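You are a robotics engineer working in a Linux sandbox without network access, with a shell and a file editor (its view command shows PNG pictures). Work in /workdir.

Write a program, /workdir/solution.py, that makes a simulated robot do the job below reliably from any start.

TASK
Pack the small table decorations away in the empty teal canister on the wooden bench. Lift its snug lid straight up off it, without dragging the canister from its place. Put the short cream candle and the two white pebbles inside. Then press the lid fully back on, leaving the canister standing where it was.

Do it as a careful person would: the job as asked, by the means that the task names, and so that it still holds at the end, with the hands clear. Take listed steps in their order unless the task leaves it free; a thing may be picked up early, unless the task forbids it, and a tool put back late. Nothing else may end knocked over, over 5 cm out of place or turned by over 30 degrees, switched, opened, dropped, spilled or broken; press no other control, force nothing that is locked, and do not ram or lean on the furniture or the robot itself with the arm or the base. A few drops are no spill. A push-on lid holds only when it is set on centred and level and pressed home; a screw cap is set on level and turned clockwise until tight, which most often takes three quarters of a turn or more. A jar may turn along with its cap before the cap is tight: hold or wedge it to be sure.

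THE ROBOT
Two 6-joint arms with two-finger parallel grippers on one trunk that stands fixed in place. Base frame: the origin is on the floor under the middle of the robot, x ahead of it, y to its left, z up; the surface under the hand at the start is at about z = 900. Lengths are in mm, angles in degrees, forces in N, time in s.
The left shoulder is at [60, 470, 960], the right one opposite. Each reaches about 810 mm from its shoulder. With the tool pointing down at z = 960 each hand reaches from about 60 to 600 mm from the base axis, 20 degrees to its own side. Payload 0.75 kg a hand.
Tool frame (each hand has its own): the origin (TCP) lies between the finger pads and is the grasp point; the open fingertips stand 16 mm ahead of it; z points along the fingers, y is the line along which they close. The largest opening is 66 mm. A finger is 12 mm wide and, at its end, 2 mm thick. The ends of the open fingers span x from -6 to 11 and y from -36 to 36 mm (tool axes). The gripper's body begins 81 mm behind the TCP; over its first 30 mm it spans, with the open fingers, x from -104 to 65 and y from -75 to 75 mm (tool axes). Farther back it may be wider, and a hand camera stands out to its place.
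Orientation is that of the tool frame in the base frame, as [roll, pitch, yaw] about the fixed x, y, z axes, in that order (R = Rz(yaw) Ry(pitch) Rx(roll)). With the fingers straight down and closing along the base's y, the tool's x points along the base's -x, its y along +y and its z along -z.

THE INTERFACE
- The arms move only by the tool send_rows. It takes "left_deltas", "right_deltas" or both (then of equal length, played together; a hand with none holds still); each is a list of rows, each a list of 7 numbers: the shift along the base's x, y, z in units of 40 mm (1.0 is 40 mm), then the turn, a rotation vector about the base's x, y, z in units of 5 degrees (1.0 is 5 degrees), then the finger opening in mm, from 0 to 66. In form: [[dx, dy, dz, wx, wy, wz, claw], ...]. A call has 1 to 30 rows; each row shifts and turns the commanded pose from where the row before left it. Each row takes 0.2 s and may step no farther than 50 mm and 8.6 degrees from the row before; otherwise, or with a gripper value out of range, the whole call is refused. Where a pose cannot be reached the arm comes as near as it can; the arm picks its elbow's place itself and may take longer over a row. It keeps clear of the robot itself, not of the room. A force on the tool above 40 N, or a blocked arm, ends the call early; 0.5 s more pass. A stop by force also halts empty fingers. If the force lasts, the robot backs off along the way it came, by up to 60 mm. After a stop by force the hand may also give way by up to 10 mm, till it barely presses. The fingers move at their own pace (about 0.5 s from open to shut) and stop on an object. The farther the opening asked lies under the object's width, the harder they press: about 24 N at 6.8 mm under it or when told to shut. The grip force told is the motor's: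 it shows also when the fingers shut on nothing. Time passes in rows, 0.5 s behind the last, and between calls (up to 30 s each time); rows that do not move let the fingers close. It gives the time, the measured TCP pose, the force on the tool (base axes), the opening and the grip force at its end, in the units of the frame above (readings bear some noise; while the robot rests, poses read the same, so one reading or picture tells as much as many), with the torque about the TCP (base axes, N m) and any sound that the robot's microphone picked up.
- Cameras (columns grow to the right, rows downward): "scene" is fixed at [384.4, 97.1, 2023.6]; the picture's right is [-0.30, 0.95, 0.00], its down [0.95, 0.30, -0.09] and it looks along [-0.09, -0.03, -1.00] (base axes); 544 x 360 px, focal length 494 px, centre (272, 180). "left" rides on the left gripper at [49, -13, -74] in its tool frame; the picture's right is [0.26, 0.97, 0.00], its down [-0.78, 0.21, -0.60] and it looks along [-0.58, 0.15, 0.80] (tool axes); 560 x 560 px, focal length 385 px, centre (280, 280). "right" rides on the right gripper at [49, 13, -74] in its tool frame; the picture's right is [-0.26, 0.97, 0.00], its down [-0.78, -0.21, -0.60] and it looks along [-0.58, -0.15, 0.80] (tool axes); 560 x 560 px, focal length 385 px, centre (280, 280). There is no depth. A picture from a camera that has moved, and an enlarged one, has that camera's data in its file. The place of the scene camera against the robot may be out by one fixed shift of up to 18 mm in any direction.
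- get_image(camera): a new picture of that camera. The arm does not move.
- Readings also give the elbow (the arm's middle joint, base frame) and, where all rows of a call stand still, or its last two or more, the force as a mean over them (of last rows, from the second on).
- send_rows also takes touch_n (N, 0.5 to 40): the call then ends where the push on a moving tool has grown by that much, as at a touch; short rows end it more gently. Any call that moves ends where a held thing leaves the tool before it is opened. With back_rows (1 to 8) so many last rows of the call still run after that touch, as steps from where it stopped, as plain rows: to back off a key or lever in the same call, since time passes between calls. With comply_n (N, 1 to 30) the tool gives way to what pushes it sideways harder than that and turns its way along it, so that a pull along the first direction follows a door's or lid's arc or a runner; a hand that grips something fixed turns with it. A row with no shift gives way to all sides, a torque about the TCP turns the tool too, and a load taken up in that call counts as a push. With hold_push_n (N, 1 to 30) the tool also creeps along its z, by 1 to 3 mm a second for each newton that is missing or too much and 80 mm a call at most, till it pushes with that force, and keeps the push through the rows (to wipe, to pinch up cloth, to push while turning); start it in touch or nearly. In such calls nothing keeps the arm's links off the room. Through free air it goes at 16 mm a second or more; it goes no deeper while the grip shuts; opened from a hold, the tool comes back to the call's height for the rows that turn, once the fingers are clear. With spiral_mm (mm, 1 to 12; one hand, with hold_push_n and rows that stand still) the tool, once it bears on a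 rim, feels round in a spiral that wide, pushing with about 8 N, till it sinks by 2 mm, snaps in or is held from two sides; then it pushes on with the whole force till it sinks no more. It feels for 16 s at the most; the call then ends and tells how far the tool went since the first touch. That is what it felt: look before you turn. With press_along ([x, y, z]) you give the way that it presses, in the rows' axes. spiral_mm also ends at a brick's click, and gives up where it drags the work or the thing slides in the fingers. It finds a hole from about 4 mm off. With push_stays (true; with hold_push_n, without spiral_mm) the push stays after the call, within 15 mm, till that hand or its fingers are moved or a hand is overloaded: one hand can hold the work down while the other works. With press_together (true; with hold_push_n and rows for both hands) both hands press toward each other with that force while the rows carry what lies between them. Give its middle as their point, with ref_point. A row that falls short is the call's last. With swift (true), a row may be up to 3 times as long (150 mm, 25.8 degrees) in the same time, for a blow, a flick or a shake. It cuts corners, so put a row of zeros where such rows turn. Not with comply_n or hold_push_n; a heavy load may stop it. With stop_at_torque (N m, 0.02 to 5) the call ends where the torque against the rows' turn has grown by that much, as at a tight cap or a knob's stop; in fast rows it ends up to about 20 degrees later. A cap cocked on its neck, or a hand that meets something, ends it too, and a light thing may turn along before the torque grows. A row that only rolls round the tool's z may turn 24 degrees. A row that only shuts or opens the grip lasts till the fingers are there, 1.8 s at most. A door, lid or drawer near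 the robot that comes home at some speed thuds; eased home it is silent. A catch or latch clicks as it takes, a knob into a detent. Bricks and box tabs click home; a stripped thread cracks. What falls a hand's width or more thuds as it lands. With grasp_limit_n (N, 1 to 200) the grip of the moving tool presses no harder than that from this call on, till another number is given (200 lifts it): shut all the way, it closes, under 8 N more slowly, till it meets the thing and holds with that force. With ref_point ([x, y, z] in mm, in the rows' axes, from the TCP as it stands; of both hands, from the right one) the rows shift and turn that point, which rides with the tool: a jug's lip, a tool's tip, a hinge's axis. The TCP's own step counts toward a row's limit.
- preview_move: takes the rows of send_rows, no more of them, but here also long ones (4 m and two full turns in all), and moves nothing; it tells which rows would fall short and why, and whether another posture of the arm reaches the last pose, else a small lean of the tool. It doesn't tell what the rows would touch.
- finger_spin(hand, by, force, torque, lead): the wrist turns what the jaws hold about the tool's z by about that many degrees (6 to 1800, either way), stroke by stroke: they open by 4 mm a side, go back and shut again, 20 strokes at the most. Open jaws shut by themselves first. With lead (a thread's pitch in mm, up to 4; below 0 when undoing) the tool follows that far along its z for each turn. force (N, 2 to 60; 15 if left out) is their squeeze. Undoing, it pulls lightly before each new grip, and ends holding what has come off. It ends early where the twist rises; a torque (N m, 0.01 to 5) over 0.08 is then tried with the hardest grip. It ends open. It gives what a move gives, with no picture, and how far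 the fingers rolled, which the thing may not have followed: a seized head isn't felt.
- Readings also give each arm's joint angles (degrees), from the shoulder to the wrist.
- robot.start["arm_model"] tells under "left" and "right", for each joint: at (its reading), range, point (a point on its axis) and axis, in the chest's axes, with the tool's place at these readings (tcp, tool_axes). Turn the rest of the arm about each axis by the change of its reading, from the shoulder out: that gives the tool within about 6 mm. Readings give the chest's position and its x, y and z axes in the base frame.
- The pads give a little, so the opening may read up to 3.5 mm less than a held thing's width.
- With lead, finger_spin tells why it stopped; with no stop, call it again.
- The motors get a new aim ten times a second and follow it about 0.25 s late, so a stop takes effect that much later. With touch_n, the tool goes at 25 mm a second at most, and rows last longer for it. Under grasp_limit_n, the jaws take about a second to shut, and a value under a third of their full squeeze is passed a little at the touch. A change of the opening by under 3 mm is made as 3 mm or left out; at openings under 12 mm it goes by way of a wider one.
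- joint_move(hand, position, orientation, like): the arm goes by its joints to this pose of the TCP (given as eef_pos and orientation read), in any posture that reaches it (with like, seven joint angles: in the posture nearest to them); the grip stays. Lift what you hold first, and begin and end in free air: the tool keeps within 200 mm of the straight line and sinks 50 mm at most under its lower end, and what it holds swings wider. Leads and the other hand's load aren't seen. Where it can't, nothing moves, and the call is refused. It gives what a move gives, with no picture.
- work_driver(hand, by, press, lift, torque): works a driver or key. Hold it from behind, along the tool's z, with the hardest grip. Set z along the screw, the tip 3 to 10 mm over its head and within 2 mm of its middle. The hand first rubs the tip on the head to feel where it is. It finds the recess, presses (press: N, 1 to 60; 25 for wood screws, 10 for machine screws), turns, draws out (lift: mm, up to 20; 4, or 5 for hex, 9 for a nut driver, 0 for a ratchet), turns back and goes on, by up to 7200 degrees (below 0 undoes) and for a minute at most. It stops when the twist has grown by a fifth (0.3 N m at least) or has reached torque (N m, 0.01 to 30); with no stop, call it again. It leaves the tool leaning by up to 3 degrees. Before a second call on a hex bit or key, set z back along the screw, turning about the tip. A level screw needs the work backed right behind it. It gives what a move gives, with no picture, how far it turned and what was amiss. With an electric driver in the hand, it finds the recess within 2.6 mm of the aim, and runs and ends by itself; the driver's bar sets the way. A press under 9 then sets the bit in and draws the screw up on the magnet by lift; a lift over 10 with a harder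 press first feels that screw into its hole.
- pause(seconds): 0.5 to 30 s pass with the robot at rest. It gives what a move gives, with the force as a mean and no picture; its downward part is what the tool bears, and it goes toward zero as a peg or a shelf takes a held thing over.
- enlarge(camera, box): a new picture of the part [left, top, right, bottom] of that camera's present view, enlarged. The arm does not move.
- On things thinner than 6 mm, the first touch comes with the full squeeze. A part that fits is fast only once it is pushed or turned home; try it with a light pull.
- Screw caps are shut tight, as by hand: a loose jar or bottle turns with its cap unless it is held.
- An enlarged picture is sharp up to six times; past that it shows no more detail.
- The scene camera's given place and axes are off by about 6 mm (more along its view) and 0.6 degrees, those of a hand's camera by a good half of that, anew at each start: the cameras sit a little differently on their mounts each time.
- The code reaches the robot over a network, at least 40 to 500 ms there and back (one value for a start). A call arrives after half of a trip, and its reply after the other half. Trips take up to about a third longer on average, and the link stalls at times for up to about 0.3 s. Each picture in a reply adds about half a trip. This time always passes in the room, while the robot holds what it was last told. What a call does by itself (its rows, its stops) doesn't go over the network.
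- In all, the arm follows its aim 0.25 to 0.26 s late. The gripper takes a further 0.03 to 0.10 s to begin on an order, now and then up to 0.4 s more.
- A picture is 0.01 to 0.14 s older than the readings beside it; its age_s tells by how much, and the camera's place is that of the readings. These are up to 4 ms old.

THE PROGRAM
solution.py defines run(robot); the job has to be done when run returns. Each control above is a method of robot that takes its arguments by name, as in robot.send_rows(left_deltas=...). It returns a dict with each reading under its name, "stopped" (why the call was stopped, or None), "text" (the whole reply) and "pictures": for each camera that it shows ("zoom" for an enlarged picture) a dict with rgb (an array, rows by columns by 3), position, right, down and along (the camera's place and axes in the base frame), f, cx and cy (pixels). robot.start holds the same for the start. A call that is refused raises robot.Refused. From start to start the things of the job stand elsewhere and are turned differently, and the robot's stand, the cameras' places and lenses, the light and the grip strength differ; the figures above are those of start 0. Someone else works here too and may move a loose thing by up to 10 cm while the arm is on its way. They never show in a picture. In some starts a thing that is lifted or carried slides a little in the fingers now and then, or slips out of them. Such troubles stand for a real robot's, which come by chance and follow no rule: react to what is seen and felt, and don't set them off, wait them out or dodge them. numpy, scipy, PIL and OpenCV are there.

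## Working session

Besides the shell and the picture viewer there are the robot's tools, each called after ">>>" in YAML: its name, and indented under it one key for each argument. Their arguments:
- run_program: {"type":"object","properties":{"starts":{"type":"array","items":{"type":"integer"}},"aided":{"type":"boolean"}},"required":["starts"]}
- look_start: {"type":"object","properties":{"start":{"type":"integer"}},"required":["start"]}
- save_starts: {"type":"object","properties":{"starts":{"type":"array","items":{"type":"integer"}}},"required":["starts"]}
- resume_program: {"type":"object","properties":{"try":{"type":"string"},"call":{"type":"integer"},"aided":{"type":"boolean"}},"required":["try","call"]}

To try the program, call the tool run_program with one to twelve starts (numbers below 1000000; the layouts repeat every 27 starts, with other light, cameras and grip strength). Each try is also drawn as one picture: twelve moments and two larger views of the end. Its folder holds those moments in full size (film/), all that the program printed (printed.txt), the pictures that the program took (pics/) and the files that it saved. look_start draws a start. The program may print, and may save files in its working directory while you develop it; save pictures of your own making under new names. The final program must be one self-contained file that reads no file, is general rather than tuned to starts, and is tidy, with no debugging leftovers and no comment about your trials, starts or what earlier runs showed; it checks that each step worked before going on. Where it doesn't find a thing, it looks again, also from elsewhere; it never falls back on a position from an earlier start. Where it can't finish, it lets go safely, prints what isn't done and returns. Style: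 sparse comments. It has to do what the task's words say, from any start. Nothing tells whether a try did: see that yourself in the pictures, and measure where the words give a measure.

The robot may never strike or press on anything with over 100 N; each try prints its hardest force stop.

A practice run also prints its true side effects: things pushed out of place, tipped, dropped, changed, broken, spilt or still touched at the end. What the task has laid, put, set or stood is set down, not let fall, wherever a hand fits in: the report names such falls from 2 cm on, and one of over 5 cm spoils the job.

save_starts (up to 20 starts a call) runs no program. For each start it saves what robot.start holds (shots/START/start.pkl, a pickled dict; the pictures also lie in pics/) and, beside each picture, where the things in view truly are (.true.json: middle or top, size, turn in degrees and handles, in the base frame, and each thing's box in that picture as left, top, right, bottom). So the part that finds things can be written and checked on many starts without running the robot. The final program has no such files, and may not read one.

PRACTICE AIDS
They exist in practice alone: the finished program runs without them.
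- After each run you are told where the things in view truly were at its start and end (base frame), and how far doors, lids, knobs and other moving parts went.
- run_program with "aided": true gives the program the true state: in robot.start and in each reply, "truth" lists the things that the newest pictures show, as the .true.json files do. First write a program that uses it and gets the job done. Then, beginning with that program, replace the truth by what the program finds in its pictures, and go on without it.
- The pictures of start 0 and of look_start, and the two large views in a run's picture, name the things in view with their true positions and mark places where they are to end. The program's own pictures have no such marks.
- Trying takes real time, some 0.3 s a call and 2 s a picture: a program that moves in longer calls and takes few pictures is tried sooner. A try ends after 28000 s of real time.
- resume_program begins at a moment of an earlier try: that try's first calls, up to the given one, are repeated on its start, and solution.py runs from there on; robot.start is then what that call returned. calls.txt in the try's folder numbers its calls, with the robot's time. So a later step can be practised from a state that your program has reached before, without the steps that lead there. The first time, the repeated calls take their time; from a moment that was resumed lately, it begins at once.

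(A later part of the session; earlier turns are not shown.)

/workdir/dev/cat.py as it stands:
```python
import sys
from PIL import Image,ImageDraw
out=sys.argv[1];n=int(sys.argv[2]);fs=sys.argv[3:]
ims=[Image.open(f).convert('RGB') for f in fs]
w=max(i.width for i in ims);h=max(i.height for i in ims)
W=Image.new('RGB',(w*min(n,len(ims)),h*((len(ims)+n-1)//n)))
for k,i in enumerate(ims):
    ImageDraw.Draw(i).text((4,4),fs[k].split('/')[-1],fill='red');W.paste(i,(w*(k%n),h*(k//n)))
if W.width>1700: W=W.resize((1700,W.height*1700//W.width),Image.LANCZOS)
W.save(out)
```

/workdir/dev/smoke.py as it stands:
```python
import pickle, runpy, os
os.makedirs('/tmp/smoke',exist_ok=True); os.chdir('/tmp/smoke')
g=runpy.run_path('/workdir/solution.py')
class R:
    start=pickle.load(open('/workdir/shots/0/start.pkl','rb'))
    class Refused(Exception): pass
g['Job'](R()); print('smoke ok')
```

View /tmp/a.png

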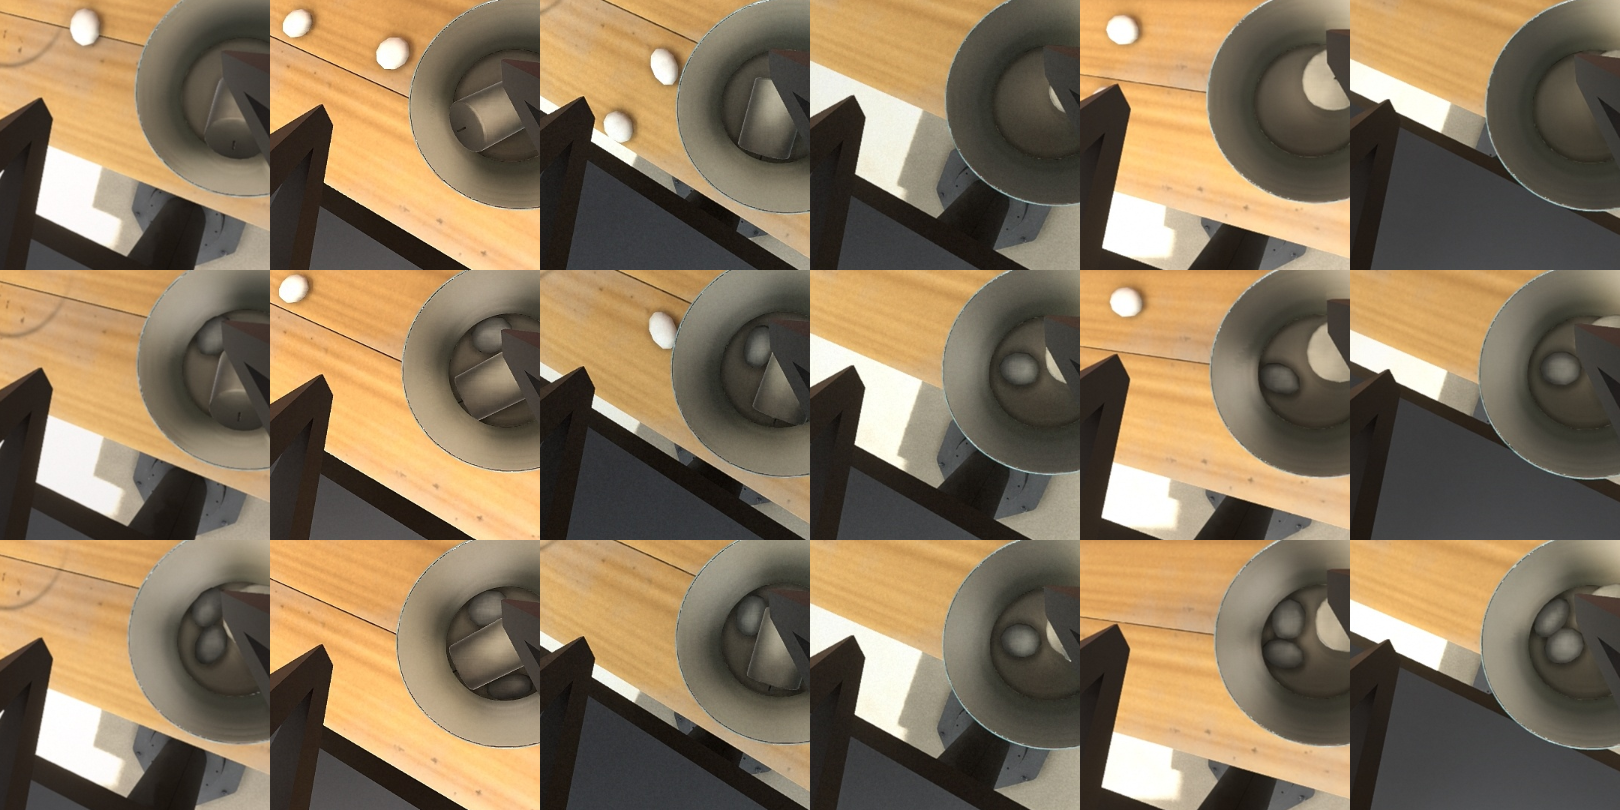

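```bash
cd /workdir && for s in 28 30 33 35 36 39; do n=$(grep -B1 "ENTRY candle" runs/028_start$s/log.txt | head -1 | sed 's/.*sight#\([0-9]*\).*/\1/'); printf "runs/028_start$s/fit%03d_canister.jpg " $n; done > /tmp/l; python3 dev/cat.py /tmp/a.png 3 $(cat /tmp/l); for s in 28 30 33; do grep -B6 -A3 "ENTRY candle" runs/028_start$s/log.txt | cut -c1-150; done
```

```text
 123.8   held#10 candle [392.  119.6 956. ] m0.89 dhold [-0.1  0.1  0.4] tilt [ 0.4  0.3 -0.3]  reg[-0.3  0.7  1. ]
 123.8 way_in c10.5 p[ 450.   -21.6 1029.6] swing44 lean36 item[ -0.5  22.3 104.8]
 130.6   held#11 candle [ 453.9 -104.4 1092.9] m0.65 dhold [ 0.6 -0.2 -4.1] tilt [-0.3 -1.1  0.2]  NOREG
 130.6   sight#12 right canister [447.3 -41.4 903.3] m0.80 d [-3.  -0.9  3.3] NOREG
 130.6 way_in c11.6 p[ 466.9  -41.1 1030.9] swing-44 lean32 item[ 18.5   0.3 105.8]
 136.8   sight#13 right canister [452.1 -40.2 902.8] m0.83 d [ 4.8  1.2 -0.4] reg[-2.6  0.7 -0.6]
ENTRY candle right m0.83 [ 4.8  1.2 -0.4] reg[-2.6  0.7 -0.6]
 144.5    lower to [ 466.9  -41.1 1030.9] off [-0.2 -0.  -0.8] 1048.9 1045.3 1039.9 1032.8 1030.1
 146.5 set_grip 50 -> 49.6 z1029.1
 147.9 set_grip 31 -> 30.5 z1029.3
  94.5 place c1.4 p[310.3 142.2 954.1] swing0 lean29
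  94.5 way_in c11.1 p[ 430.5   -4.7 1027.6] swing29 lean32 item[ 22.1  -9.  103.7]
 101.9   held#7 candle [ 355.9   27.5 1088. ] m0.99 dhold [ 2.9 -0.2  3.5] tilt [-0.4 -1.6  0.3]  reg[-1.   0.1 -0.2]
 101.9   sight#8 left canister [412.8   2.4 902.7] m0.97 d [ 0.4 -0.7  2.7] reg[-0.2 -0.   0. ]
 101.9 way_in c11.4 p[ 428.5  -10.  1028.2] swing15 lean28 item[ 17.1 -13.2  97. ]
 106.1   sight#9 left canister [413.    2.1 903.5] m0.80 d [ 0.2 -0.2  0.9] reg[-0.1 -0.2 -0.5]
ENTRY candle left m0.80 [ 0.2 -0.2  0.9] reg[-0.1 -0.2 -0.5]
 114.6    lower to [ 428.5  -10.  1028.2] off [ 0.6 -0.2 -1.2] 1050.1 1043.6 1044.1 1038.2 1033.9 1027.1
 116.2 set_grip 49 -> 49.3 z1026.8
 117.6 set_grip 30 -> 30.4 z1026.6
 122.7 place c2.9 p[314.1 161.9 956.5] swing0 lean30
 122.7 way_in c9.3 p[ 346.6  -35.8 1025.6] swing-58 lean28 item[-10.  -19.2  99. ]
 129.0   held#11 candle [ 386.9   29.9 1092.3] m0.71 dhold [ 0.6  0.1 -0.6] tilt [ 0.  -0.8 -0.1]  reg[-0.2 -1.7  1.1]
 129.0   sight#12 left canister [358.4 -16.6 903.6] m0.50 d [2.5 1.5 3.6] reg[-0.3 -0.2  0. ]
 129.0 way_in c9.8 p[ 378.4  -15.6 1029.1] swing58 lean28 item[20.8  1.1 99.2]
 137.5   sight#13 left canister [357.1 -17.6 901.9] m1.00 d [-1.3 -1.1 -1.6] reg[-3.2  1.  -0.4]
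ENTRY candle left m1.00 [-1.3 -1.1 -1.6] reg[-3.2  1.  -0.4]
 146.3    lower to [ 378.4  -15.6 1029.1] off [ 0.3 -1.1 -0.4] 1047.9 1047.5 1041.4 1036.7 1036.3 1031.4 1028.7
 147.7 set_grip 50 -> 50.0 z1030.7
 149.0 set_grip 31 -> 30.7 z1031.6
```

View /tmp/a.png

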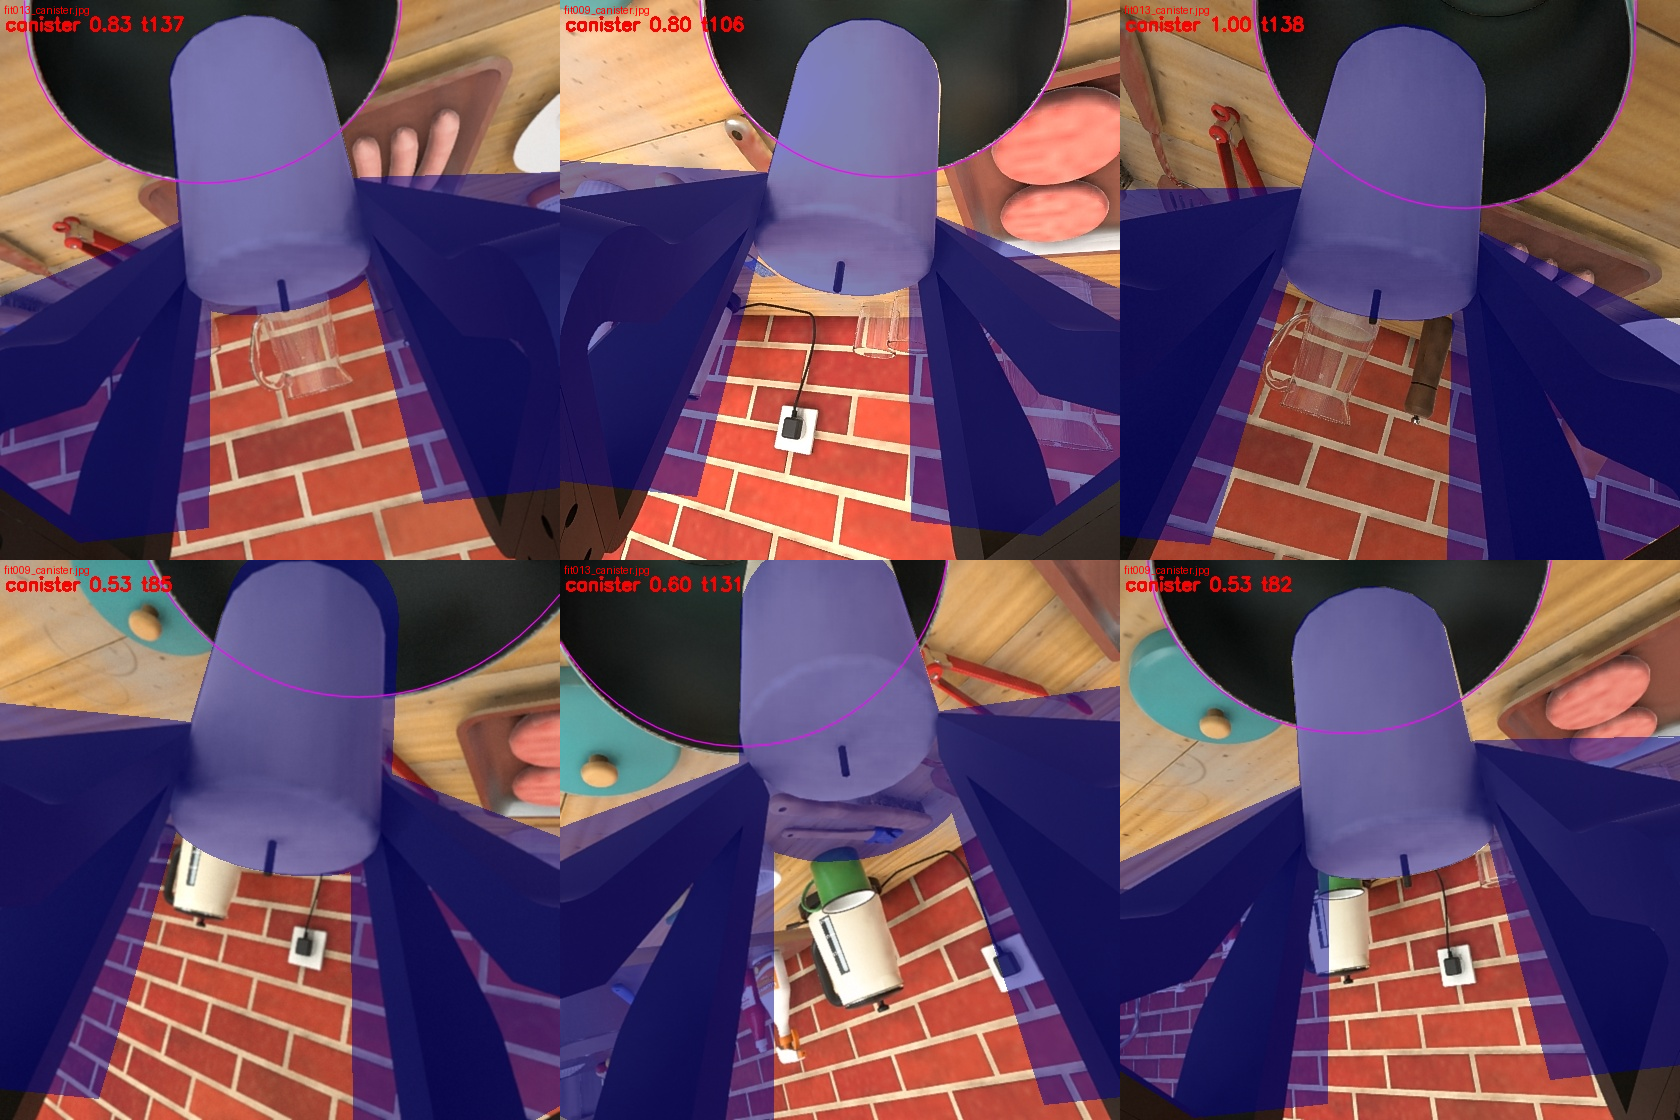

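```bash
cd /workdir && cat dev/core.py; ls runs/026_start0/pics | head -24 | tr '\n' ' '; cat runs/026_start0/pics/$(ls runs/026_start0/pics | grep right.json | sed -n 5p)
```

```text
import glob,pickle,json,sys
for _f in sorted(glob.glob('/workdir/src/*.py')): exec(compile(open(_f).read(),_f,'exec'))
from PIL import Image
np.set_printoptions(precision=1,suppress=True,linewidth=160)
def load(path):
    p=json.load(open(path[:-4]+'.json'));p['rgb']=np.array(Image.open(path).convert('RGB'));return View(p)
000_left.json 000_left.png 000_right.json 000_right.png 000_scene.json 000_scene.png 001_scene.json 001_scene.png 002_zoom.json 002_zoom.png 003_zoom.json 003_zoom.png 004_zoom.json 004_zoom.png 005_zoom.json 005_zoom.png 006_zoom.json 006_zoom.png 007_zoom.json 007_zoom.png 008_zoom.json 008_zoom.png 009_zoom.json 009_zoom.png {"position": [358.4, -120.5, 1211.1], "right": [-0.5933, 0.7958, 0.1213], "down": [0.3856, 0.1488, 0.9106], "along": [0.7066, 0.587, -0.3951], "f": 385.0, "cx": 280.0, "cy": 280.0, "age_s": 0.016}
```

```bash
cd /workdir; ls; ls dev src runs | head -100; cat dev/mk.sh; wc -l src/*
```

```text
dev
pics
runs
shots
solution.py
src
start0
dev:
D.pkl
a10.py
a11.py
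a12.py
a13.py
a14.py
a15.py
a16.py
a17.py
a18.py
a19.py
a20.py
a21.py
a22.py
a3.py
a4.py
a5.py
a6.py
a7.py
a8.py
a9.py
cat.py
core.py
dbg.py
e1.py
e10.py
e11.py
e12.py
e13.py
e14.py
e15.py
e16.py
e17.py
e18.py
e2.py
e3.py
e4.py
e5.py
e6.py
e7.py
e8.py
e9.py
ed.py
lib0.py
m1.png
m2.png
mk.sh
mont.py
pk.py
rep.sh
smoke.py
src_old
src_v1
src_v2
src_v3
t1.py
t2.py
t3.py
tab.py
v.png
v2.png

runs:
002_start1
003_start7
004_start2
005_start2
006_start3
006_start4
007_start15
008_start15
009_start15
010_start15
011_start15
012_start15
013_start15
014_start15
015_start15
016_start0
016_start12
016_start3
016_start8
017_start0
017_start15
017_start3
017_start8
018_start0
018_start1
018_start15
018_start3
019_start0
019_start1
019_start3
019_start4
019_start6
019_start9
020_start14
020_start17
020_start6
#!/bin/sh
cd /workdir; if [ "$1" = final ]; then cat src/*.py > solution.py; else cat src/*.py dev/dbg.py > solution.py; fi; python3 -c "import ast;ast.parse(open('solution.py').read())"; wc -l solution.py
python3 dev/smoke.py
   58 src/0_head.py
  128 src/1_view.py
  171 src/2_shapes.py
  315 src/3_arm.py
   51 src/4_scene.py
  165 src/5_plan.py
  333 src/6_job.py
 1221 total
```

```bash
cd /workdir; cat src/0_head.py src/1_view.py src/2_shapes.py
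```

```text
"""Pack the candle and the two pebbles into the teal canister and press its lid back on.

The scene camera gives a map of the bench's grain. Each hand picture is matched to that map, which tells
where the hand truly is. All places below are in the map's frame, in mm and degrees.
"""
from contextlib import suppress
from dataclasses import dataclass, field, replace
from itertools import product

import cv2
import numpy as np
from scipy.ndimage import gaussian_filter1d, median_filter
from scipy.optimize import least_squares
from scipy.spatial.transform import Rotation

BENCH_Z = 900.0
UP = np.array([0.0, 0.0, 1.0])


class Setback(Exception):
    """A step did not go as meant."""


def norm(v):
    return float(np.linalg.norm(v))


def about(axis, degrees):
    return Rotation.from_euler(axis, degrees, degrees=True).as_matrix()


def turn(vector):
    return Rotation.from_rotvec(vector, degrees=True).as_matrix()


def rotvec(matrix):
    return Rotation.from_matrix(matrix).as_rotvec(degrees=True)


def heading(degrees):
    return np.array([np.cos(np.radians(degrees)), np.sin(np.radians(degrees)), 0.0])


def bearing(v):
    return np.degrees(np.arctan2(v[..., 1], v[..., 0]))


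def slant(v):
    """Angle of unit vectors to the vertical, up or down."""
    return np.degrees(np.arccos(np.minimum(abs(v[..., 2]), 1)))


def at_height(p, z):
    return np.array([p[0], p[1], z], float)


def apart(a, b):
    return np.hypot(a[..., 0] - b[..., 0], a[..., 1] - b[..., 1])

class View:
    """A picture and its camera's pose; pixel (0, 0) is the middle of the first pixel."""

    def __init__(self, picture, position=None, axes=None):
        self.picture = picture
        self.rgb = np.ascontiguousarray(picture["rgb"])
        self.f = picture["f"]
        self.middle = np.array([picture["cx"], picture["cy"]]) - 0.5
        self.position = np.array(picture["position"] if position is None else position, float)
        self.axes = np.array([picture[k] for k in ("right", "down", "along")]).T if axes is None else axes
        self.clear = np.ones(self.rgb.shape[:2], np.uint8)

    def moved(self, position, axes=None):
        return View(self.picture, position, self.axes if axes is None else axes)

    def project(self, points):
        d = (np.asarray(points, float) - self.position) @ self.axes
        return self.middle + self.f * d[..., :2] / np.maximum(d[..., 2:], 1e-3)

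    def sees(self, points, margin=0):
        uv = self.project(points)
        return np.all((uv >= margin) & (uv <= np.array(self.rgb.shape[1::-1]) - 1 - margin), axis=-1)

    def rays(self, uv):
        xy = (np.asarray(uv, float) - self.middle) / self.f
        return np.concatenate([xy, np.ones_like(xy[..., :1])], -1) @ self.axes.T

    def on_level(self, uv, z):
        d = self.rays(uv)
        return self.position + d * (z - self.position[2]) / np.minimum(d[..., 2:], -1e-3)

    def hide(self, points):
        """Marks the part of the picture that a convex solid covers."""
        uv = np.clip(self.project(points), -3000, 3000).astype(np.int32)
        cv2.fillConvexPoly(self.clear, cv2.convexHull(uv), 0)


def sample(image, uv):
    uv = np.clip(uv, -9, 2000).astype(np.float32)
    return cv2.remap(image, uv[..., 0], uv[..., 1], cv2.INTER_LINEAR)


def disc(radius):
    return cv2.getStructuringElement(cv2.MORPH_ELLIPSE, (2 * radius + 1, 2 * radius + 1))


def opened(mask, radius):
    return cv2.morphologyEx(mask.astype(np.uint8), cv2.MORPH_OPEN, disc(radius))


def closed(mask, radius):
    return cv2.morphologyEx(mask.astype(np.uint8), cv2.MORPH_CLOSE, disc(radius))


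def is_wood(rgb):
    r, g, b = np.moveaxis(rgb.astype(np.float32), -1, 0)
    return (r > g) & (g > 0.97 * b) & (r > 85) & (g > 0.6 * r)


class Bench:
    """The bench's grain from above, a pixel to the millimetre."""

    CORNER, SHAPE = np.array([200, -640]), (500, 1240)

    def __init__(self, views):
        x, y = np.indices(self.SHAPE) + self.CORNER[:, None, None]
        self.points = np.stack([x, y, np.full(self.SHAPE, BENCH_Z)], -1)
        self.grain = np.zeros(self.SHAPE, np.float32)
        for view in views:
            inside = view.sees(self.points, 6)
            self.grain[inside] = self.grain_of(self.plan(view))[0][inside]

    def plan(self, view):
        pixels_per_mm = view.f / max(view.position[2] - BENCH_Z, 50)
        rgb = cv2.GaussianBlur(view.rgb, (0, 0), 0.3 * pixels_per_mm) if pixels_per_mm > 1.5 else view.rgb
        return sample(rgb, view.project(self.points))

    @staticmethod
    def grain_of(rgb):
        wood = cv2.erode(closed(is_wood(cv2.GaussianBlur(rgb, (0, 0), 1)), 2), disc(2)).astype(np.float32)
        level = np.log(rgb[..., :2].sum(-1, dtype=np.float32) + 10) * wood
        fine, coarse = (cv2.GaussianBlur(level, (0, 0), s) / (cv2.GaussianBlur(wood, (0, 0), s) + 1e-4) for s in (1, 4))
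        return np.clip(fine - coarse, -0.08, 0.08) * wood, wood

    def matches(self, view, reach, half=15):
        """Pairs of places: where the view puts a patch of grain, and where the map has it."""
        grain, wood = self.grain_of(self.plan(view))
        usable = cv2.blur(wood, (2 * half + 1, 2 * half + 1)) > 0.88
        usable &= np.linalg.norm(self.points - view.position, axis=-1) < 3 * (view.position[2] - BENCH_Z)
        usable[:half] = usable[-half:] = usable[:, :half] = usable[:, -half:] = False
        stride = int(np.clip(np.sqrt(usable.sum() / 450), 5, 16))
        pairs = []
        for i, j in np.argwhere(usable[::stride, ::stride]) * stride:
            a, b = max(i - half - reach, 0), max(j - half - reach, 0)
            score = cv2.matchTemplate(self.grain[a:i + half + reach + 1, b:j + half + reach + 1],
                                      grain[i - half:i + half + 1, j - half:j + half + 1], cv2.TM_CCOEFF_NORMED)
            k, m = np.unravel_index(score.argmax(), score.shape)
            if score[k, m] < 0.45 or not (0 < k < score.shape[0] - 1 and 0 < m < score.shape[1] - 1):
                continue
            before, after = score[[k - 1, k], [m, m - 1]], score[[k + 1, k], [m, m + 1]]
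            sharpness = 2 * score[k, m] - before - after
            if sharpness.min() > 0.02:
                pairs.append([(i, j), (a + k + half, b + m + half) + (after - before) / (2 * sharpness)])
        return np.array(pairs, float).reshape(-1, 2, 2) + self.CORNER

    def locate(self, view, pivot, reach):
        """Corrects a hand camera's pose. Gives it with the information matrix of a shift and turn about pivot."""
        for search, slack in ((reach, 2.5), (7, 1.2), (3, 0.8)):
            pairs = self.matches(view, search)
            if len(pairs) < 20:
                return None
            good = cv2.findHomography(pairs[:, 0].copy(), pairs[:, 1].copy(), cv2.RANSAC, slack, maxIters=4000)[1]
            pairs = pairs[:0] if good is None else pairs[good.ravel() > 0]
            if len(pairs) < 20 or np.linalg.eigvalsh(np.cov(pairs[:, 1].T))[0] < 12 ** 2:
                return None
            uv = view.project(np.c_[pairs[:, 0], np.full(len(pairs), BENCH_Z)])

            def nudged(x):
                return view.moved(pivot + x[:3] + turn(x[3:]) @ (view.position - pivot), turn(x[3:]) @ view.axes)

            fit = least_squares(lambda x: np.r_[(nudged(x).on_level(uv, BENCH_Z)[:, :2] - pairs[:, 1]).ravel(), x / 50],
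                                np.zeros(6), loss="soft_l1", f_scale=0.5)
            view, pivot = nudged(fit.x), pivot + fit.x[:3]
        if np.sqrt(np.mean(fit.fun ** 2)) > 0.6 or len(pairs) < 0.5 * len(good):
            return None
        return view, fit.jac.T @ fit.jac * 60 / len(pairs)



def revolved(profile, sides):
    return np.array([r * heading(a) + h * UP for r, h in profile for a in np.arange(sides) * 360 / sides])


def cool(rgb):
    return rgb @ [-1.0, 0.5, 0.5]


def warm(rgb):
    return -cool(rgb)


def pale(rgb):
    return rgb @ [-1.3, 1.0, 1.0] - 3 * np.maximum(rgb @ [-1.0, 1.0, 0.0], 0)


CAN_HEIGHT, LID_SEAT = 135.0, 121.0
CAN = revolved([(53.2, 0), (53.6, CAN_HEIGHT)], 48)

# Each kind as convex solids, with the tone that is higher on the solid than round it.
SHAPES = {
    "canister": [(CAN, cool)],
    "lid": [(revolved([(56, 0), (56, 15.5), (54, 18.5), (35, 23), (7, 26)], 48), cool),
            (revolved([(6, 33), (11, 37.5), (11, 40.5), (7.5, 44)], 24), warm)],
    "candle": [(revolved([(22, -30), (22, 29), (20.5, 30)], 32), pale)],
    "pebble": [(revolved([heading(a)[:2] for a in range(-80, 81, 20)], 20) * [19, 13.5, 10.5], pale)],
}


@dataclass(eq=False)
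class Thing:
    """A thing's pose. p is the middle of a decoration, the canister's foot or the lid's lower edge."""

    kind: str
    p: np.ndarray
    axes: np.ndarray = field(default_factory=lambda: np.eye(3))
    size: np.ndarray = field(default_factory=lambda: np.ones(3))
    on_canister: bool = False
    match: float = 0.0

    def shapes(self):
        return [(CAN - UP * LID_SEAT, cool)] * self.on_canister + SHAPES[self.kind]

    def solids(self):
        return [self.p + (points * self.size) @ self.axes.T for points, _ in self.shapes()]

    def points(self):
        return np.vstack(self.solids())

    def lying(self):
        return slant(self.axes[:, 2]) > 55

    def grip_point(self):
        """The place that the fingertips pass by GRIP_DEPTH."""
        height = 34.5 if self.kind == "lid" else 14 if self.kind == "candle" and not self.lying() else 0
        return self.p + UP * height

    def become(self, other):
        vars(self).update(vars(other))


def silhouette(view, points):
    """Corners of a convex solid's outline, the lengths of its sides and their outward normals."""
    uv = view.project(points)
    corners = uv[cv2.convexHull(uv.astype(np.float32), returnPoints=False)[:, 0]]
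    sides = np.roll(corners, -1, 0) - corners
    lengths = np.linalg.norm(sides, axis=1) + 1e-9
    return corners, lengths, sides[:, ::-1] * [1, -1] / lengths[:, None]


def beyond(view, points, uv):
    corners, _, outward = silhouette(view, points)
    return (uv @ outward.T - (corners * outward).sum(1)).max(1)


def outlines(view, thing):
    """For each solid: pixels along its outline, save where another of its tone hides it, their normals, its tone."""
    solids, tones = thing.solids(), [tone for _, tone in thing.shapes()]
    for solid, tone in zip(solids, tones):
        corners, lengths, outward = silhouette(view, solid)
        way = np.linspace(0, lengths.sum(), 30 if tone is warm else 100, endpoint=False)
        side = np.searchsorted(np.cumsum(lengths), way)
        uv = corners[side] + (way - (np.cumsum(lengths) - lengths)[side])[:, None] * outward[side, ::-1] * [-1, 1]
        shown = np.all([beyond(view, other, uv) > -0.01 for other, its in zip(solids, tones) if its is tone], axis=0)
        yield uv, outward[side], tone, shown


def edges_near(view, uv, outward, tone, shown, reach):
    """The strongest fall in tone within reach (pixels) of each visible point of an outline, and its height."""
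    blur = max(1.0, reach / 8)
    offsets = np.arange(-reach - 3 * blur, reach + 3 * blur, 0.5)
    lines = uv[:, None] + offsets[:, None] * outward[:, None]
    clear = cv2.erode(sample(view.clear, lines), np.ones((1, int(12 * blur) | 1)))
    fall = -gaussian_filter1d(tone(sample(view.rgb, lines)), 2 * blur, order=1) * 5 * blur * clear
    best = (fall * np.maximum(1 - 0.5 * (offsets / reach) ** 2, 0)).argmax(1)
    near = abs(np.arange(len(offsets)) - best[:, None]) <= 3 * blur
    height = (fall * near).max(1)
    peak = (np.maximum(fall - 0.6 * height[:, None], 0) + 1e-9) * near
    shown = shown & (clear[:, len(offsets) // 2] > 0)
    return (uv + (peak @ offsets / peak.sum(1))[:, None] * outward)[shown], height[shown]


def fit(view, thing, reach, rise=0.0, tilt=0.0):
    """The thing, moved so that its outline lies on the picture's edges; match is the share of it that does.

    reach and rise (mm) and tilt (degrees) tell how far its place, height and axis may be off.
    """
    pebble = thing.kind == "pebble"
    play = np.array([reach, reach, rise, tilt, tilt, 90 * (pebble or thing.lying()), 0.04 * pebble, 0.07 * pebble])
    free = play > 0

    def moved(x):
        change = np.zeros(8)
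        change[free] = 2.5 * np.tanh(x / 2.5) * play[free]
        return replace(thing, p=thing.p + change[:3], axes=turn(change[3:6]) @ thing.axes, size=1 + np.r_[change[6:], 0])

    def misses(x):
        return np.concatenate([beyond(view, solid, uv) for solid, (uv, _) in zip(moved(x).solids(), edges)])

    def residuals(x):
        miss = misses(x) * 6 / span
        return np.r_[np.sign(miss) * np.sqrt(np.log1p(miss ** 2)) * np.minimum(falls / usual, 1), 0.7 * x]

    scale = view.f / norm(thing.solids()[-1].mean(0) - view.position)
    slack = max(0.9, 1.1 * scale)
    x = np.zeros(free.sum())
    for span in np.geomspace(max(reach * scale, 3 * slack), 2.5 * slack, 4):
        edges = [edges_near(view, *outline, span) for outline in outlines(view, moved(x))]
        falls = np.concatenate([fall for _, fall in edges])
        if np.sum(falls > 15) < 15:
            return replace(thing, match=0.0)
        usual = max(np.percentile(falls, 70), 15)
        x = least_squares(residuals, x, max_nfev=15).x
    on_edge = (abs(misses(x)) < slack) & (falls > max(15, 0.2 * usual))
    match = on_edge.sum() / max(len(falls), 30 if thing.kind == "canister" else 50)
    knob = on_edge[len(falls) - len(edges[-1][1]):]
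    if thing.kind == "lid" and len(knob) > 15:
        match = min(match, 0.3 + knob.mean())
    return replace(moved(x), match=match)


def blobs(view, tone, height, smallest, largest):
    """Places over the bench where something of that tone and of a radius between these stands out."""
    x, y = np.mgrid[220:700:3, -600:600:3]
    points = np.stack([x, y, np.full(x.shape, BENCH_Z + height)], -1)
    uv = view.project(points)
    level = np.where(sample(view.clear, uv), tone(sample(view.rgb, uv)), -80).astype(np.float32)
    level = cv2.morphologyEx(level, cv2.MORPH_CLOSE, disc(smallest // 6))
    small, large = (cv2.morphologyEx(level, cv2.MORPH_OPEN, disc(r // 3)) for r in (smallest, largest))
    blob = cv2.GaussianBlur(small - large, (0, 0), smallest / 3)
    peaks = (blob == cv2.dilate(blob, disc(2 * smallest // 3))) & (blob > 15)
    return points[peaks][np.argsort(-blob[peaks])[:6]]


def spot(view, kind, rise=0.0):
    """Things of a kind that may be in a picture, the likeliest first."""
    if kind == "canister":
        guesses = [Thing(kind, at_height(p, BENCH_Z)) for p in blobs(view, cool, 100, 33, 90)]
    elif kind == "lid":
        guesses = [Thing(kind, at_height(p, BENCH_Z + base), on_canister=base > 0)
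                   for base, height in ((LID_SEAT, 100), (0, 12)) for p in blobs(view, cool, height, 33, 90)]
    elif kind == "candle":
        poses = [(30, np.eye(3))] + [(22, about("ZY", [yaw, 90])) for yaw in (0, 60, 120)]
        guesses = [Thing(kind, p, axes) for height, axes in poses for p in blobs(view, pale, height, 15, 36)]
    else:
        guesses = [Thing(kind, p) for p in blobs(view, pale, 10.5, 8, 36)]
    reach = 30 if kind in ("canister", "lid") else 14
    found = sorted((fit(view, guess, reach, rise) for guess in guesses), key=lambda thing: -thing.match)
    return [a for k, a in enumerate(found) if a.match > 0.45 and all(apart(a.p, b.p) > 20 for b in found[:k])]
```

```bash
cd /workdir; cat src/3_arm.py src/4_scene.py
```

```text
SHOULDER = {"left": np.array([60.0, 470.0, 960.0]), "right": np.array([60.0, -470.0, 960.0])}
PARKED = np.array([240.0, 0.0, 200.0])
UPPER_ARM, FOREARM, HAND, ELBOW_BEND = 305.85, 300.0, 199.7, 11.23
WRIST_TO_TOOL = np.array([[0.0, 0, 1], [0, 1, 0], [-1, 0, 0]])
STRETCH = 585.0
# For each joint: the tool's travel for one degree, and the servo's stiffness in N mm a degree.
LEVER = np.radians([500.0, 500, 350, 200, 200, 60])
STIFFNESS = np.array([2600.0, 2600, 2600, 1300, 1300, 1300])
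OPEN = 66.0
FINGERTIP = np.array([2.65, 0.0, 17.3])
GRIP_DEPTH = 6.7


def forward(side, q):
    axes = about("z", q[0])
    p = SHOULDER[side] + axes @ about("y", q[1] + ELBOW_BEND)[:, 2] * UPPER_ARM
    axes = axes @ about("y", q[1] + q[2] - 90)
    p = p + axes[:, 0] * FOREARM
    axes = axes @ about("XYX", q[3:])
    return p + axes[:, 0] * HAND, axes @ WRIST_TO_TOOL


def inverse(side, p, axes):
    wrist = p - axes[:, 2] * HAND - SHOULDER[side]
    d = np.clip(norm(wrist), 50, UPPER_ARM + FOREARM - 3)
    rise = np.degrees(np.arctan2(wrist[2], np.hypot(*wrist[:2])))
    upper = rise + np.degrees(np.arccos((UPPER_ARM ** 2 + d * d - FOREARM ** 2) / (2 * UPPER_ARM * d)))
    fore = rise - np.degrees(np.arccos((FOREARM ** 2 + d * d - UPPER_ARM ** 2) / (2 * FOREARM * d)))
    rest = Rotation.from_matrix(about("ZY", [bearing(wrist), -fore]).T @ axes @ WRIST_TO_TOOL.T)
    shoulder = 90 - upper - ELBOW_BEND
    return np.r_[bearing(wrist), shoulder, 90 - fore - shoulder, rest.as_euler("XYX", degrees=True)]


def lead(side, q, way):
    """How far each joint's aim must lie ahead, against friction and sag, to move it one way (1, -1) or hold it (0)."""
    out = apart(forward(side, q)[0], SHOULDER[side]) / 100
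    return np.array([0, -0.32 * out, -0.5, 0, 0, 0]) + way * np.array([0.14, 0.25 + 0.175 * out, 0.45, 0.08, 0.24, 0.12])


def jacobian(side, q):
    """The tool's shift and turn for one degree of each joint."""
    p, axes = forward(side, q)
    nudged = [forward(side, q + d) for d in 0.01 * np.eye(6)]
    return 100 * np.array([np.r_[a - p, rotvec(b @ axes.T)] for a, b in nudged]).T


def tool_axes(toward, lean=0.0):
    """Fingers down, then leaned so that they point toward that bearing; they close across it."""
    return about("ZY", np.stack(np.broadcast_arrays(toward, -lean), -1)) @ np.diag([-1.0, 1, -1])


def tool_bearing(axes):
    return bearing(np.cross(axes[:, 1], UP))


def finger_points(width):
    """Points on the edges of each finger, in the tool's frame."""
    return np.array([[(FINGERTIP[0] * (1 - s / 64) + x * (4.7 + 0.35 * s), y * (width / 2 + thick), FINGERTIP[2] - s)
                      for s in range(0, 65, 4) for x in (-1, 1) for thick in (0, min(2.5 + 0.47 * s, 28))]
                     for y in (-1, 1)])


def box_points(*spans):
    return np.array(list(product(*(np.linspace(a, b, (b - a) // 26 + 2) for a, b in spans))))


# The fingers' rail, the two camera housings and the motor of the right hand, in its frame; the left mirrors it.
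HAND_BODY = np.vstack([box_points((-20, 20), (-75, 75), (-105, -70)), box_points((40, 65), (-4, 30), (-97, -72)),
                       box_points((-104, -55), (-21, 21), (-140, -95)), box_points((-35, 35), (-35, 35), (-235, -105))])
UNDER_WRIST = box_points((-130, 0), (-25, 25), (-50, -50))


def fingertip_corners(rgb, side):
    """Pixels of the four inner corners of the open fingertips."""
    value = cv2.GaussianBlur(rgb.max(-1).astype(np.float32), (0, 0), 0.7)
    dark = opened(cv2.resize(value[:, ::-1] if side == "left" else value, None, fx=3, fy=3) < 105, 4)
    corners = []
    for (left, top, right, bottom), ways in (((80, 180, 230, 330), ((0.2, -1), (1, -0.15))),
                                             ((345, 120, 490, 265), ((-0.65, -0.75), (-1, 0.25)))):
        found = cv2.findContours(dark[3 * top:3 * bottom, 3 * left:3 * right], cv2.RETR_EXTERNAL, cv2.CHAIN_APPROX_NONE)[0]
        if not found:
            return None
        points = (max(found, key=cv2.contourArea)[:, 0] + 0.5) / 3 - 0.5 + (left, top)
        corners += [points[points @ way > (points @ way).max() - 0.3].mean(0) for way in ways]
    return np.array(corners) * [-1, 1] + [rgb.shape[1] - 1, 0] if side == "left" else np.array(corners)


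class Calibration:
    """How an arm's true pose differs from its readings, as learnt from its pictures."""

    def __init__(self, side):
        self.side, self.sightings = side, 0
        self.information, self.evidence, self.error = np.eye(23), np.zeros(23), np.zeros(23)
        self.shoulder = SHOULDER[side]

    def modes(self, p, axes):
        """Shifts and turns of the tool from joint offsets, sag, the map's own error and the tool's mounting."""
        joints = jacobian(self.side, inverse(self.side, p, axes))
        eye, zero, arm = np.eye(3), np.zeros((3, 3)), p - [400, 0, BENCH_Z]
        return np.hstack([2 * joints, joints[:, 1:5] * joints[2, 1:5] / 5, np.vstack([15 * eye, zero]),
                          0.7 * np.vstack([np.radians(np.cross(eye, arm).T), eye]), np.r_[0.01 * arm, 0, 0, 0][:, None],
                          np.vstack([4 * axes, zero]), np.vstack([zero, 2 * axes])])

    def true_pose(self, p, axes):
        off = self.modes(p, axes) @ self.error
        return p + off[:3], turn(off[3:]) @ axes

    def as_read(self, p, axes):
        read = p, axes
        for _ in range(3):
            off = self.modes(*read) @ self.error
            read = p - off[:3], turn(-off[3:]) @ axes
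        return read

    def add(self, read, true, information):
        off = np.r_[true[0] - read[0], rotvec(true[1] @ read[1].T)]
        weight = np.linalg.inv(np.linalg.inv(information) + np.diag([0.4, 0.4, 0.4, 0.1, 0.1, 0.1]) ** 2)
        modes = self.modes(*read)
        self.information += modes.T @ weight @ modes
        self.evidence += modes.T @ weight @ off
        self.error = np.linalg.solve(self.information, self.evidence)
        self.sightings += 1
        inward = -55 * np.sign(SHOULDER[self.side][1])
        p, axes = SHOULDER[self.side] + 580 * heading(inward), tool_axes(inward, 15)
        true_p, true_axes = self.true_pose(p, axes)
        self.shoulder = SHOULDER[self.side] + true_p - p - (true_axes - axes)[:, 2] * HAND


class Arm:
    """One arm with its camera. p and axes are the tool's true pose; load is what the fingers hold."""

    def __init__(self, robot, side):
        self.robot, self.side, self.bench = robot, side, None
        self.inward = 1 if side == "right" else -1
        self.calibration = Calibration(side)
        self.load = self.hold = self.plumb = None
        self.grip, self.heard = OPEN, ""
        self.way, self.bias = np.zeros(6), np.zeros(6)
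        self.read(robot.start)
        self.command = forward(side, self.aim(self.q))
        view = View(robot.start["pictures"][side])
        self.camera_axes = self.axes.T @ view.axes
        self.camera_place, self.camera_places = self.axes.T @ (view.position - self.p), []

    def read(self, reply):
        self.reading = np.array(reply[self.side + "_eef_pos"], float), about("xyz", reply[self.side + "_orientation"])
        self.q = inverse(self.side, *self.reading)
        self.width = reply[self.side + "_grip_width"]
        self.listen(reply)
        self.update()

    def listen(self, reply):
        self.heard += "".join(line for line in reply["text"].splitlines() if line.startswith("heard"))

    def update(self):
        self.p, self.axes = self.calibration.true_pose(*self.reading)
        if self.load:
            self.load.become(self.carried(self.p, self.axes))

    def carried(self, p, axes):
        return replace(self.hold, p=p + axes @ self.hold.p, axes=axes @ self.hold.axes)

    def note_hold(self, thing):
        self.hold = replace(thing, p=self.axes.T @ (thing.p - self.p), axes=self.axes.T @ thing.axes)
        self.update()

    def levelled(self, toward):
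        """Axes of the tool, facing that bearing, with which the load is as level as it stood."""
        axes = Rotation.align_vectors(UP, self.load.axes @ self.plumb)[0].as_matrix() @ self.axes
        return about("z", toward - tool_bearing(axes)) @ axes

    def standing(self, site, axes):
        """Where the tool is when, with these axes, its load stands on the bench at site."""
        lowest = (axes[..., 2, :] @ self.hold.points().T).min(-1, keepdims=True)
        return (site - axes @ self.hold.p) * [1, 1, 0] + UP * (BENCH_Z - lowest)

    def posed(self, view):
        view = view.moved(self.p + self.axes @ self.camera_place, self.axes @ self.camera_axes)
        for finger in finger_points(self.width - 2):
            view.hide(self.p + finger @ self.axes.T)
        return view

    def look(self):
        """Takes a picture and learns from it where the camera sits and where the hand is."""
        reply = self.robot.get_image(camera=self.side)
        self.listen(reply)
        view = View(reply["pictures"][self.side])
        self.measure_camera(view)
        sightings = self.calibration.sightings
        found = self.bench.locate(self.posed(view), self.p, 25 if sightings > 1 else 75)
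        if found:
            axes = found[0].axes @ self.camera_axes.T
            p = found[0].position - axes @ self.camera_place
            if sightings < 4 or norm(p - self.p) < 15:
                self.calibration.add(self.reading, (p, axes), found[1])
                self.update()
        return self.posed(view)

    def measure_camera(self, view):
        """Finds the camera's place on the hand from the open fingertips."""
        seen = fingertip_corners(view.rgb, self.side) if self.width > OPEN - 1 else None
        if seen is None:
            return
        half = self.inward * self.width / 2
        corners = [(x, y, 16.0) for y in (-half, half) for x in (7.4, -2.1)]
        best = least_squares(lambda x: (view.moved(x, self.camera_axes).project(corners) - seen).ravel(), self.camera_place)
        if abs(best.fun).max() < 3.5:
            self.camera_places.append(best.x)
            self.camera_place = np.median(self.camera_places, axis=0)

    def facing(self, p):
        return bearing(p - self.calibration.shoulder)

    def reaches(self, p, axes, slack=0.0):
        return np.linalg.norm(p - axes[..., 2] * HAND - self.calibration.shoulder, axis=-1) <= STRETCH + slack

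    def backed(self, p, axes, distance=0.0):
        """The pose that looks at p from so far back, leaned as much as the arm needs to get there."""
        leaned = turn(np.arange(0, 60, 0.5)[:, None] * heading(self.facing(p) - 90)) @ axes
        places = p + leaned @ [0.3, 0, -0.95] * distance
        first = self.reaches(places, leaned).argmax()
        return places[first], leaned[first]

    def body(self, p, axes, width):
        """Points on the hand, its load and the wrist, for one pose or for many."""
        own = np.vstack([HAND_BODY * [1, self.inward, 1], *finger_points(width)] + ([self.hold.points()] if self.load else []))
        wrist = (p - axes[..., 2] * HAND)[..., None, :]
        under = wrist + UNDER_WRIST @ about("z", self.facing(wrist.reshape(-1, 3).mean(0))).T
        return np.concatenate([p[..., None, :] + own @ axes.swapaxes(-1, -2), under], -2)

    def line(self, start, end, step=18.0):
        """Poses from one to the other; the wrist turns the way that keeps it off its stop."""
        shift, spin = end[0] - start[0], rotvec(end[1] @ start[1].T)
        rolls = [inverse(self.side, start[0] + shift * k, turn(spin * k) @ start[1])[5] for k in (0, 0.5, 1)]
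        if abs(np.diff(rolls)).max() > 180:
            spin *= 1 - 360 / norm(spin)
        count = int(np.ceil(max(norm(shift) / step, norm(spin) / 5, 1)))
        return [(start[0] + shift * k, turn(spin * k) @ start[1]) for k in np.arange(1, count + 1) / count]

    def aim(self, q):
        return q + lead(self.side, q, self.way) + self.bias

    def drive(self, aims, rest=0):
        """Sends the rows that take the command through these joint aims."""
        rows = []
        for p, axes in (forward(self.side, aim) for aim in aims):
            shift, spin = p - self.command[0], rotvec(axes @ self.command[1].T)
            count = int(max(norm(shift) / 45, norm(spin) / 8.3)) + 1
            rows += [np.r_[shift / 40 / count, spin / 5 / count, self.grip].tolist()] * count
            self.command = p, axes
        rows += [[0.0] * 6 + [self.grip]] * rest
        for k in range(0, len(rows), 30):
            reply = self.robot.send_rows(**{self.side + "_deltas": rows[k:k + 30]})
            self.read(reply)
            if reply["stopped"]:
                self.way, self.bias = np.zeros(6), np.zeros(6)
                self.command = forward(self.side, self.aim(self.q))
                break
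        if self.load and self.width < 8:
            kind = self.load.kind
            self.release(20)
            raise Setback(f"the {kind} slipped out of the fingers")
        if reply["stopped"]:
            raise Setback(f"the {self.side} arm was stopped: {reply['stopped']}")

    def follow(self, path):
        """Runs through true poses, and learns from how far each joint falls short."""
        q, aims = self.q, []
        for pose in path:
            goal = inverse(self.side, *self.calibration.as_read(*pose))
            way = np.sign(goal - q)
            moving = abs(goal - q) * LEVER > np.where(way == self.way, 0.2, 0.7)
            q, self.way = np.where(moving, goal, q), np.where(moving, way, self.way)
            aims.append(self.aim(q))
        self.drive(aims)
        self.bias = np.clip(self.bias + 0.6 * (q - self.q), -2.5, 2.5)

    def move(self, p, axes, step=18.0):
        self.follow(self.line((self.p, self.axes), (p, axes), step))

    def lower(self, p, axes, step=5.0):
        """Goes down to p bit by bit; tells whether it got there without meeting something."""
        bias, rise = self.bias, jacobian(self.side, self.q)[2]
        for pose in self.line((self.p, self.axes), (p, axes), step) + [(p, axes)] * 3:
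            self.follow([pose])
            if self.p[2] < p[2] + 1:
                return True
            if self.p[2] > pose[0][2] + 1.5 and rise @ (bias - self.bias) > 9:
                break
        self.bias = bias
        self.relax()
        return self.p[2] < p[2] + 4

    def pushes(self):
        """Pushes straight down, harder at each step; yields the force."""
        q, levers = self.q, -np.degrees(jacobian(self.side, self.q)[2])
        self.way = np.where(abs(levers) > 40, np.sign(levers), 0)
        for force in np.arange(2.0, 30, 2):
            self.drive([self.aim(q) + force * levers / STIFFNESS])
            yield force

    def relax(self):
        """Takes back any push against something."""
        self.way = np.zeros(6)
        self.drive([self.aim(self.q)])

    def set_grip(self, width):
        self.grip = float(np.clip(width, 0, OPEN))
        self.drive([], rest=3)

    def release(self, width):
        self.load = None
        self.set_grip(width)


class Overhead:
    """The scene camera."""

    def __init__(self, robot):
        self.robot, self.shift = robot, np.zeros(3)
        self.whole = View(robot.start["pictures"]["scene"])

    def placed(self, picture):
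        return View(picture, picture["position"] + self.shift)

    def look(self):
        self.whole = self.placed(self.robot.get_image(camera="scene")["pictures"]["scene"])
        return self.whole

    def enlarged(self, middle, times):
        size = np.array(self.whole.rgb.shape[1::-1])
        box = np.round(size / times)
        corner = np.clip(np.round(middle - box / 2), 0, size - box)
        reply = self.robot.enlarge(camera="scene", box=[int(v) for v in np.r_[corner, corner + box]])
        return self.placed(reply["pictures"]["zoom"])

    def close_up(self, thing):
        uv = self.whole.project(thing.points())
        times = self.whole.rgb.shape[0] / (np.ptp(uv, axis=0).max() + 30)
        return self.enlarged((uv.min(0) + uv.max(0)) / 2, np.clip(times, 1, 6))

    def set_height(self):
        """Corrects the camera's height by how large the lid looks on the shut canister."""
        for lid in spot(self.look(), "lid", rise=6)[:1]:
            lid = fit(self.close_up(lid), lid, 8, rise=25)
            off = BENCH_Z + LID_SEAT - lid.p[2]
            if lid.match > 0.5 and abs(off) < 45:
                self.shift[2] = off
                self.whole = self.placed(self.whole.picture)

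    def tiles(self, times=2.7):
        """Enlarged pictures that show all of the bench that the hands work on."""
        points = np.array(list(product(range(270, 640, 20), range(-480, 460, 20), [BENCH_Z])))
        uv = self.whole.project(points[self.whole.sees(points)])
        size = np.array(self.whole.rgb.shape[1::-1])
        box = size / times
        middles = np.array(list(product(*np.linspace(box / 2, size - box / 2, 21).T)))
        shown = np.all(abs(np.clip(uv, 6, size - 7) - middles[:, None]) < box / 2 - 4, axis=-1)
        views = []
        while shown.sum(1).max() > 0.01 * len(uv):
            best = shown.sum(1).argmax()
            views.append(self.enlarged(middles[best], times))
            shown &= ~shown[best]
        return views
```

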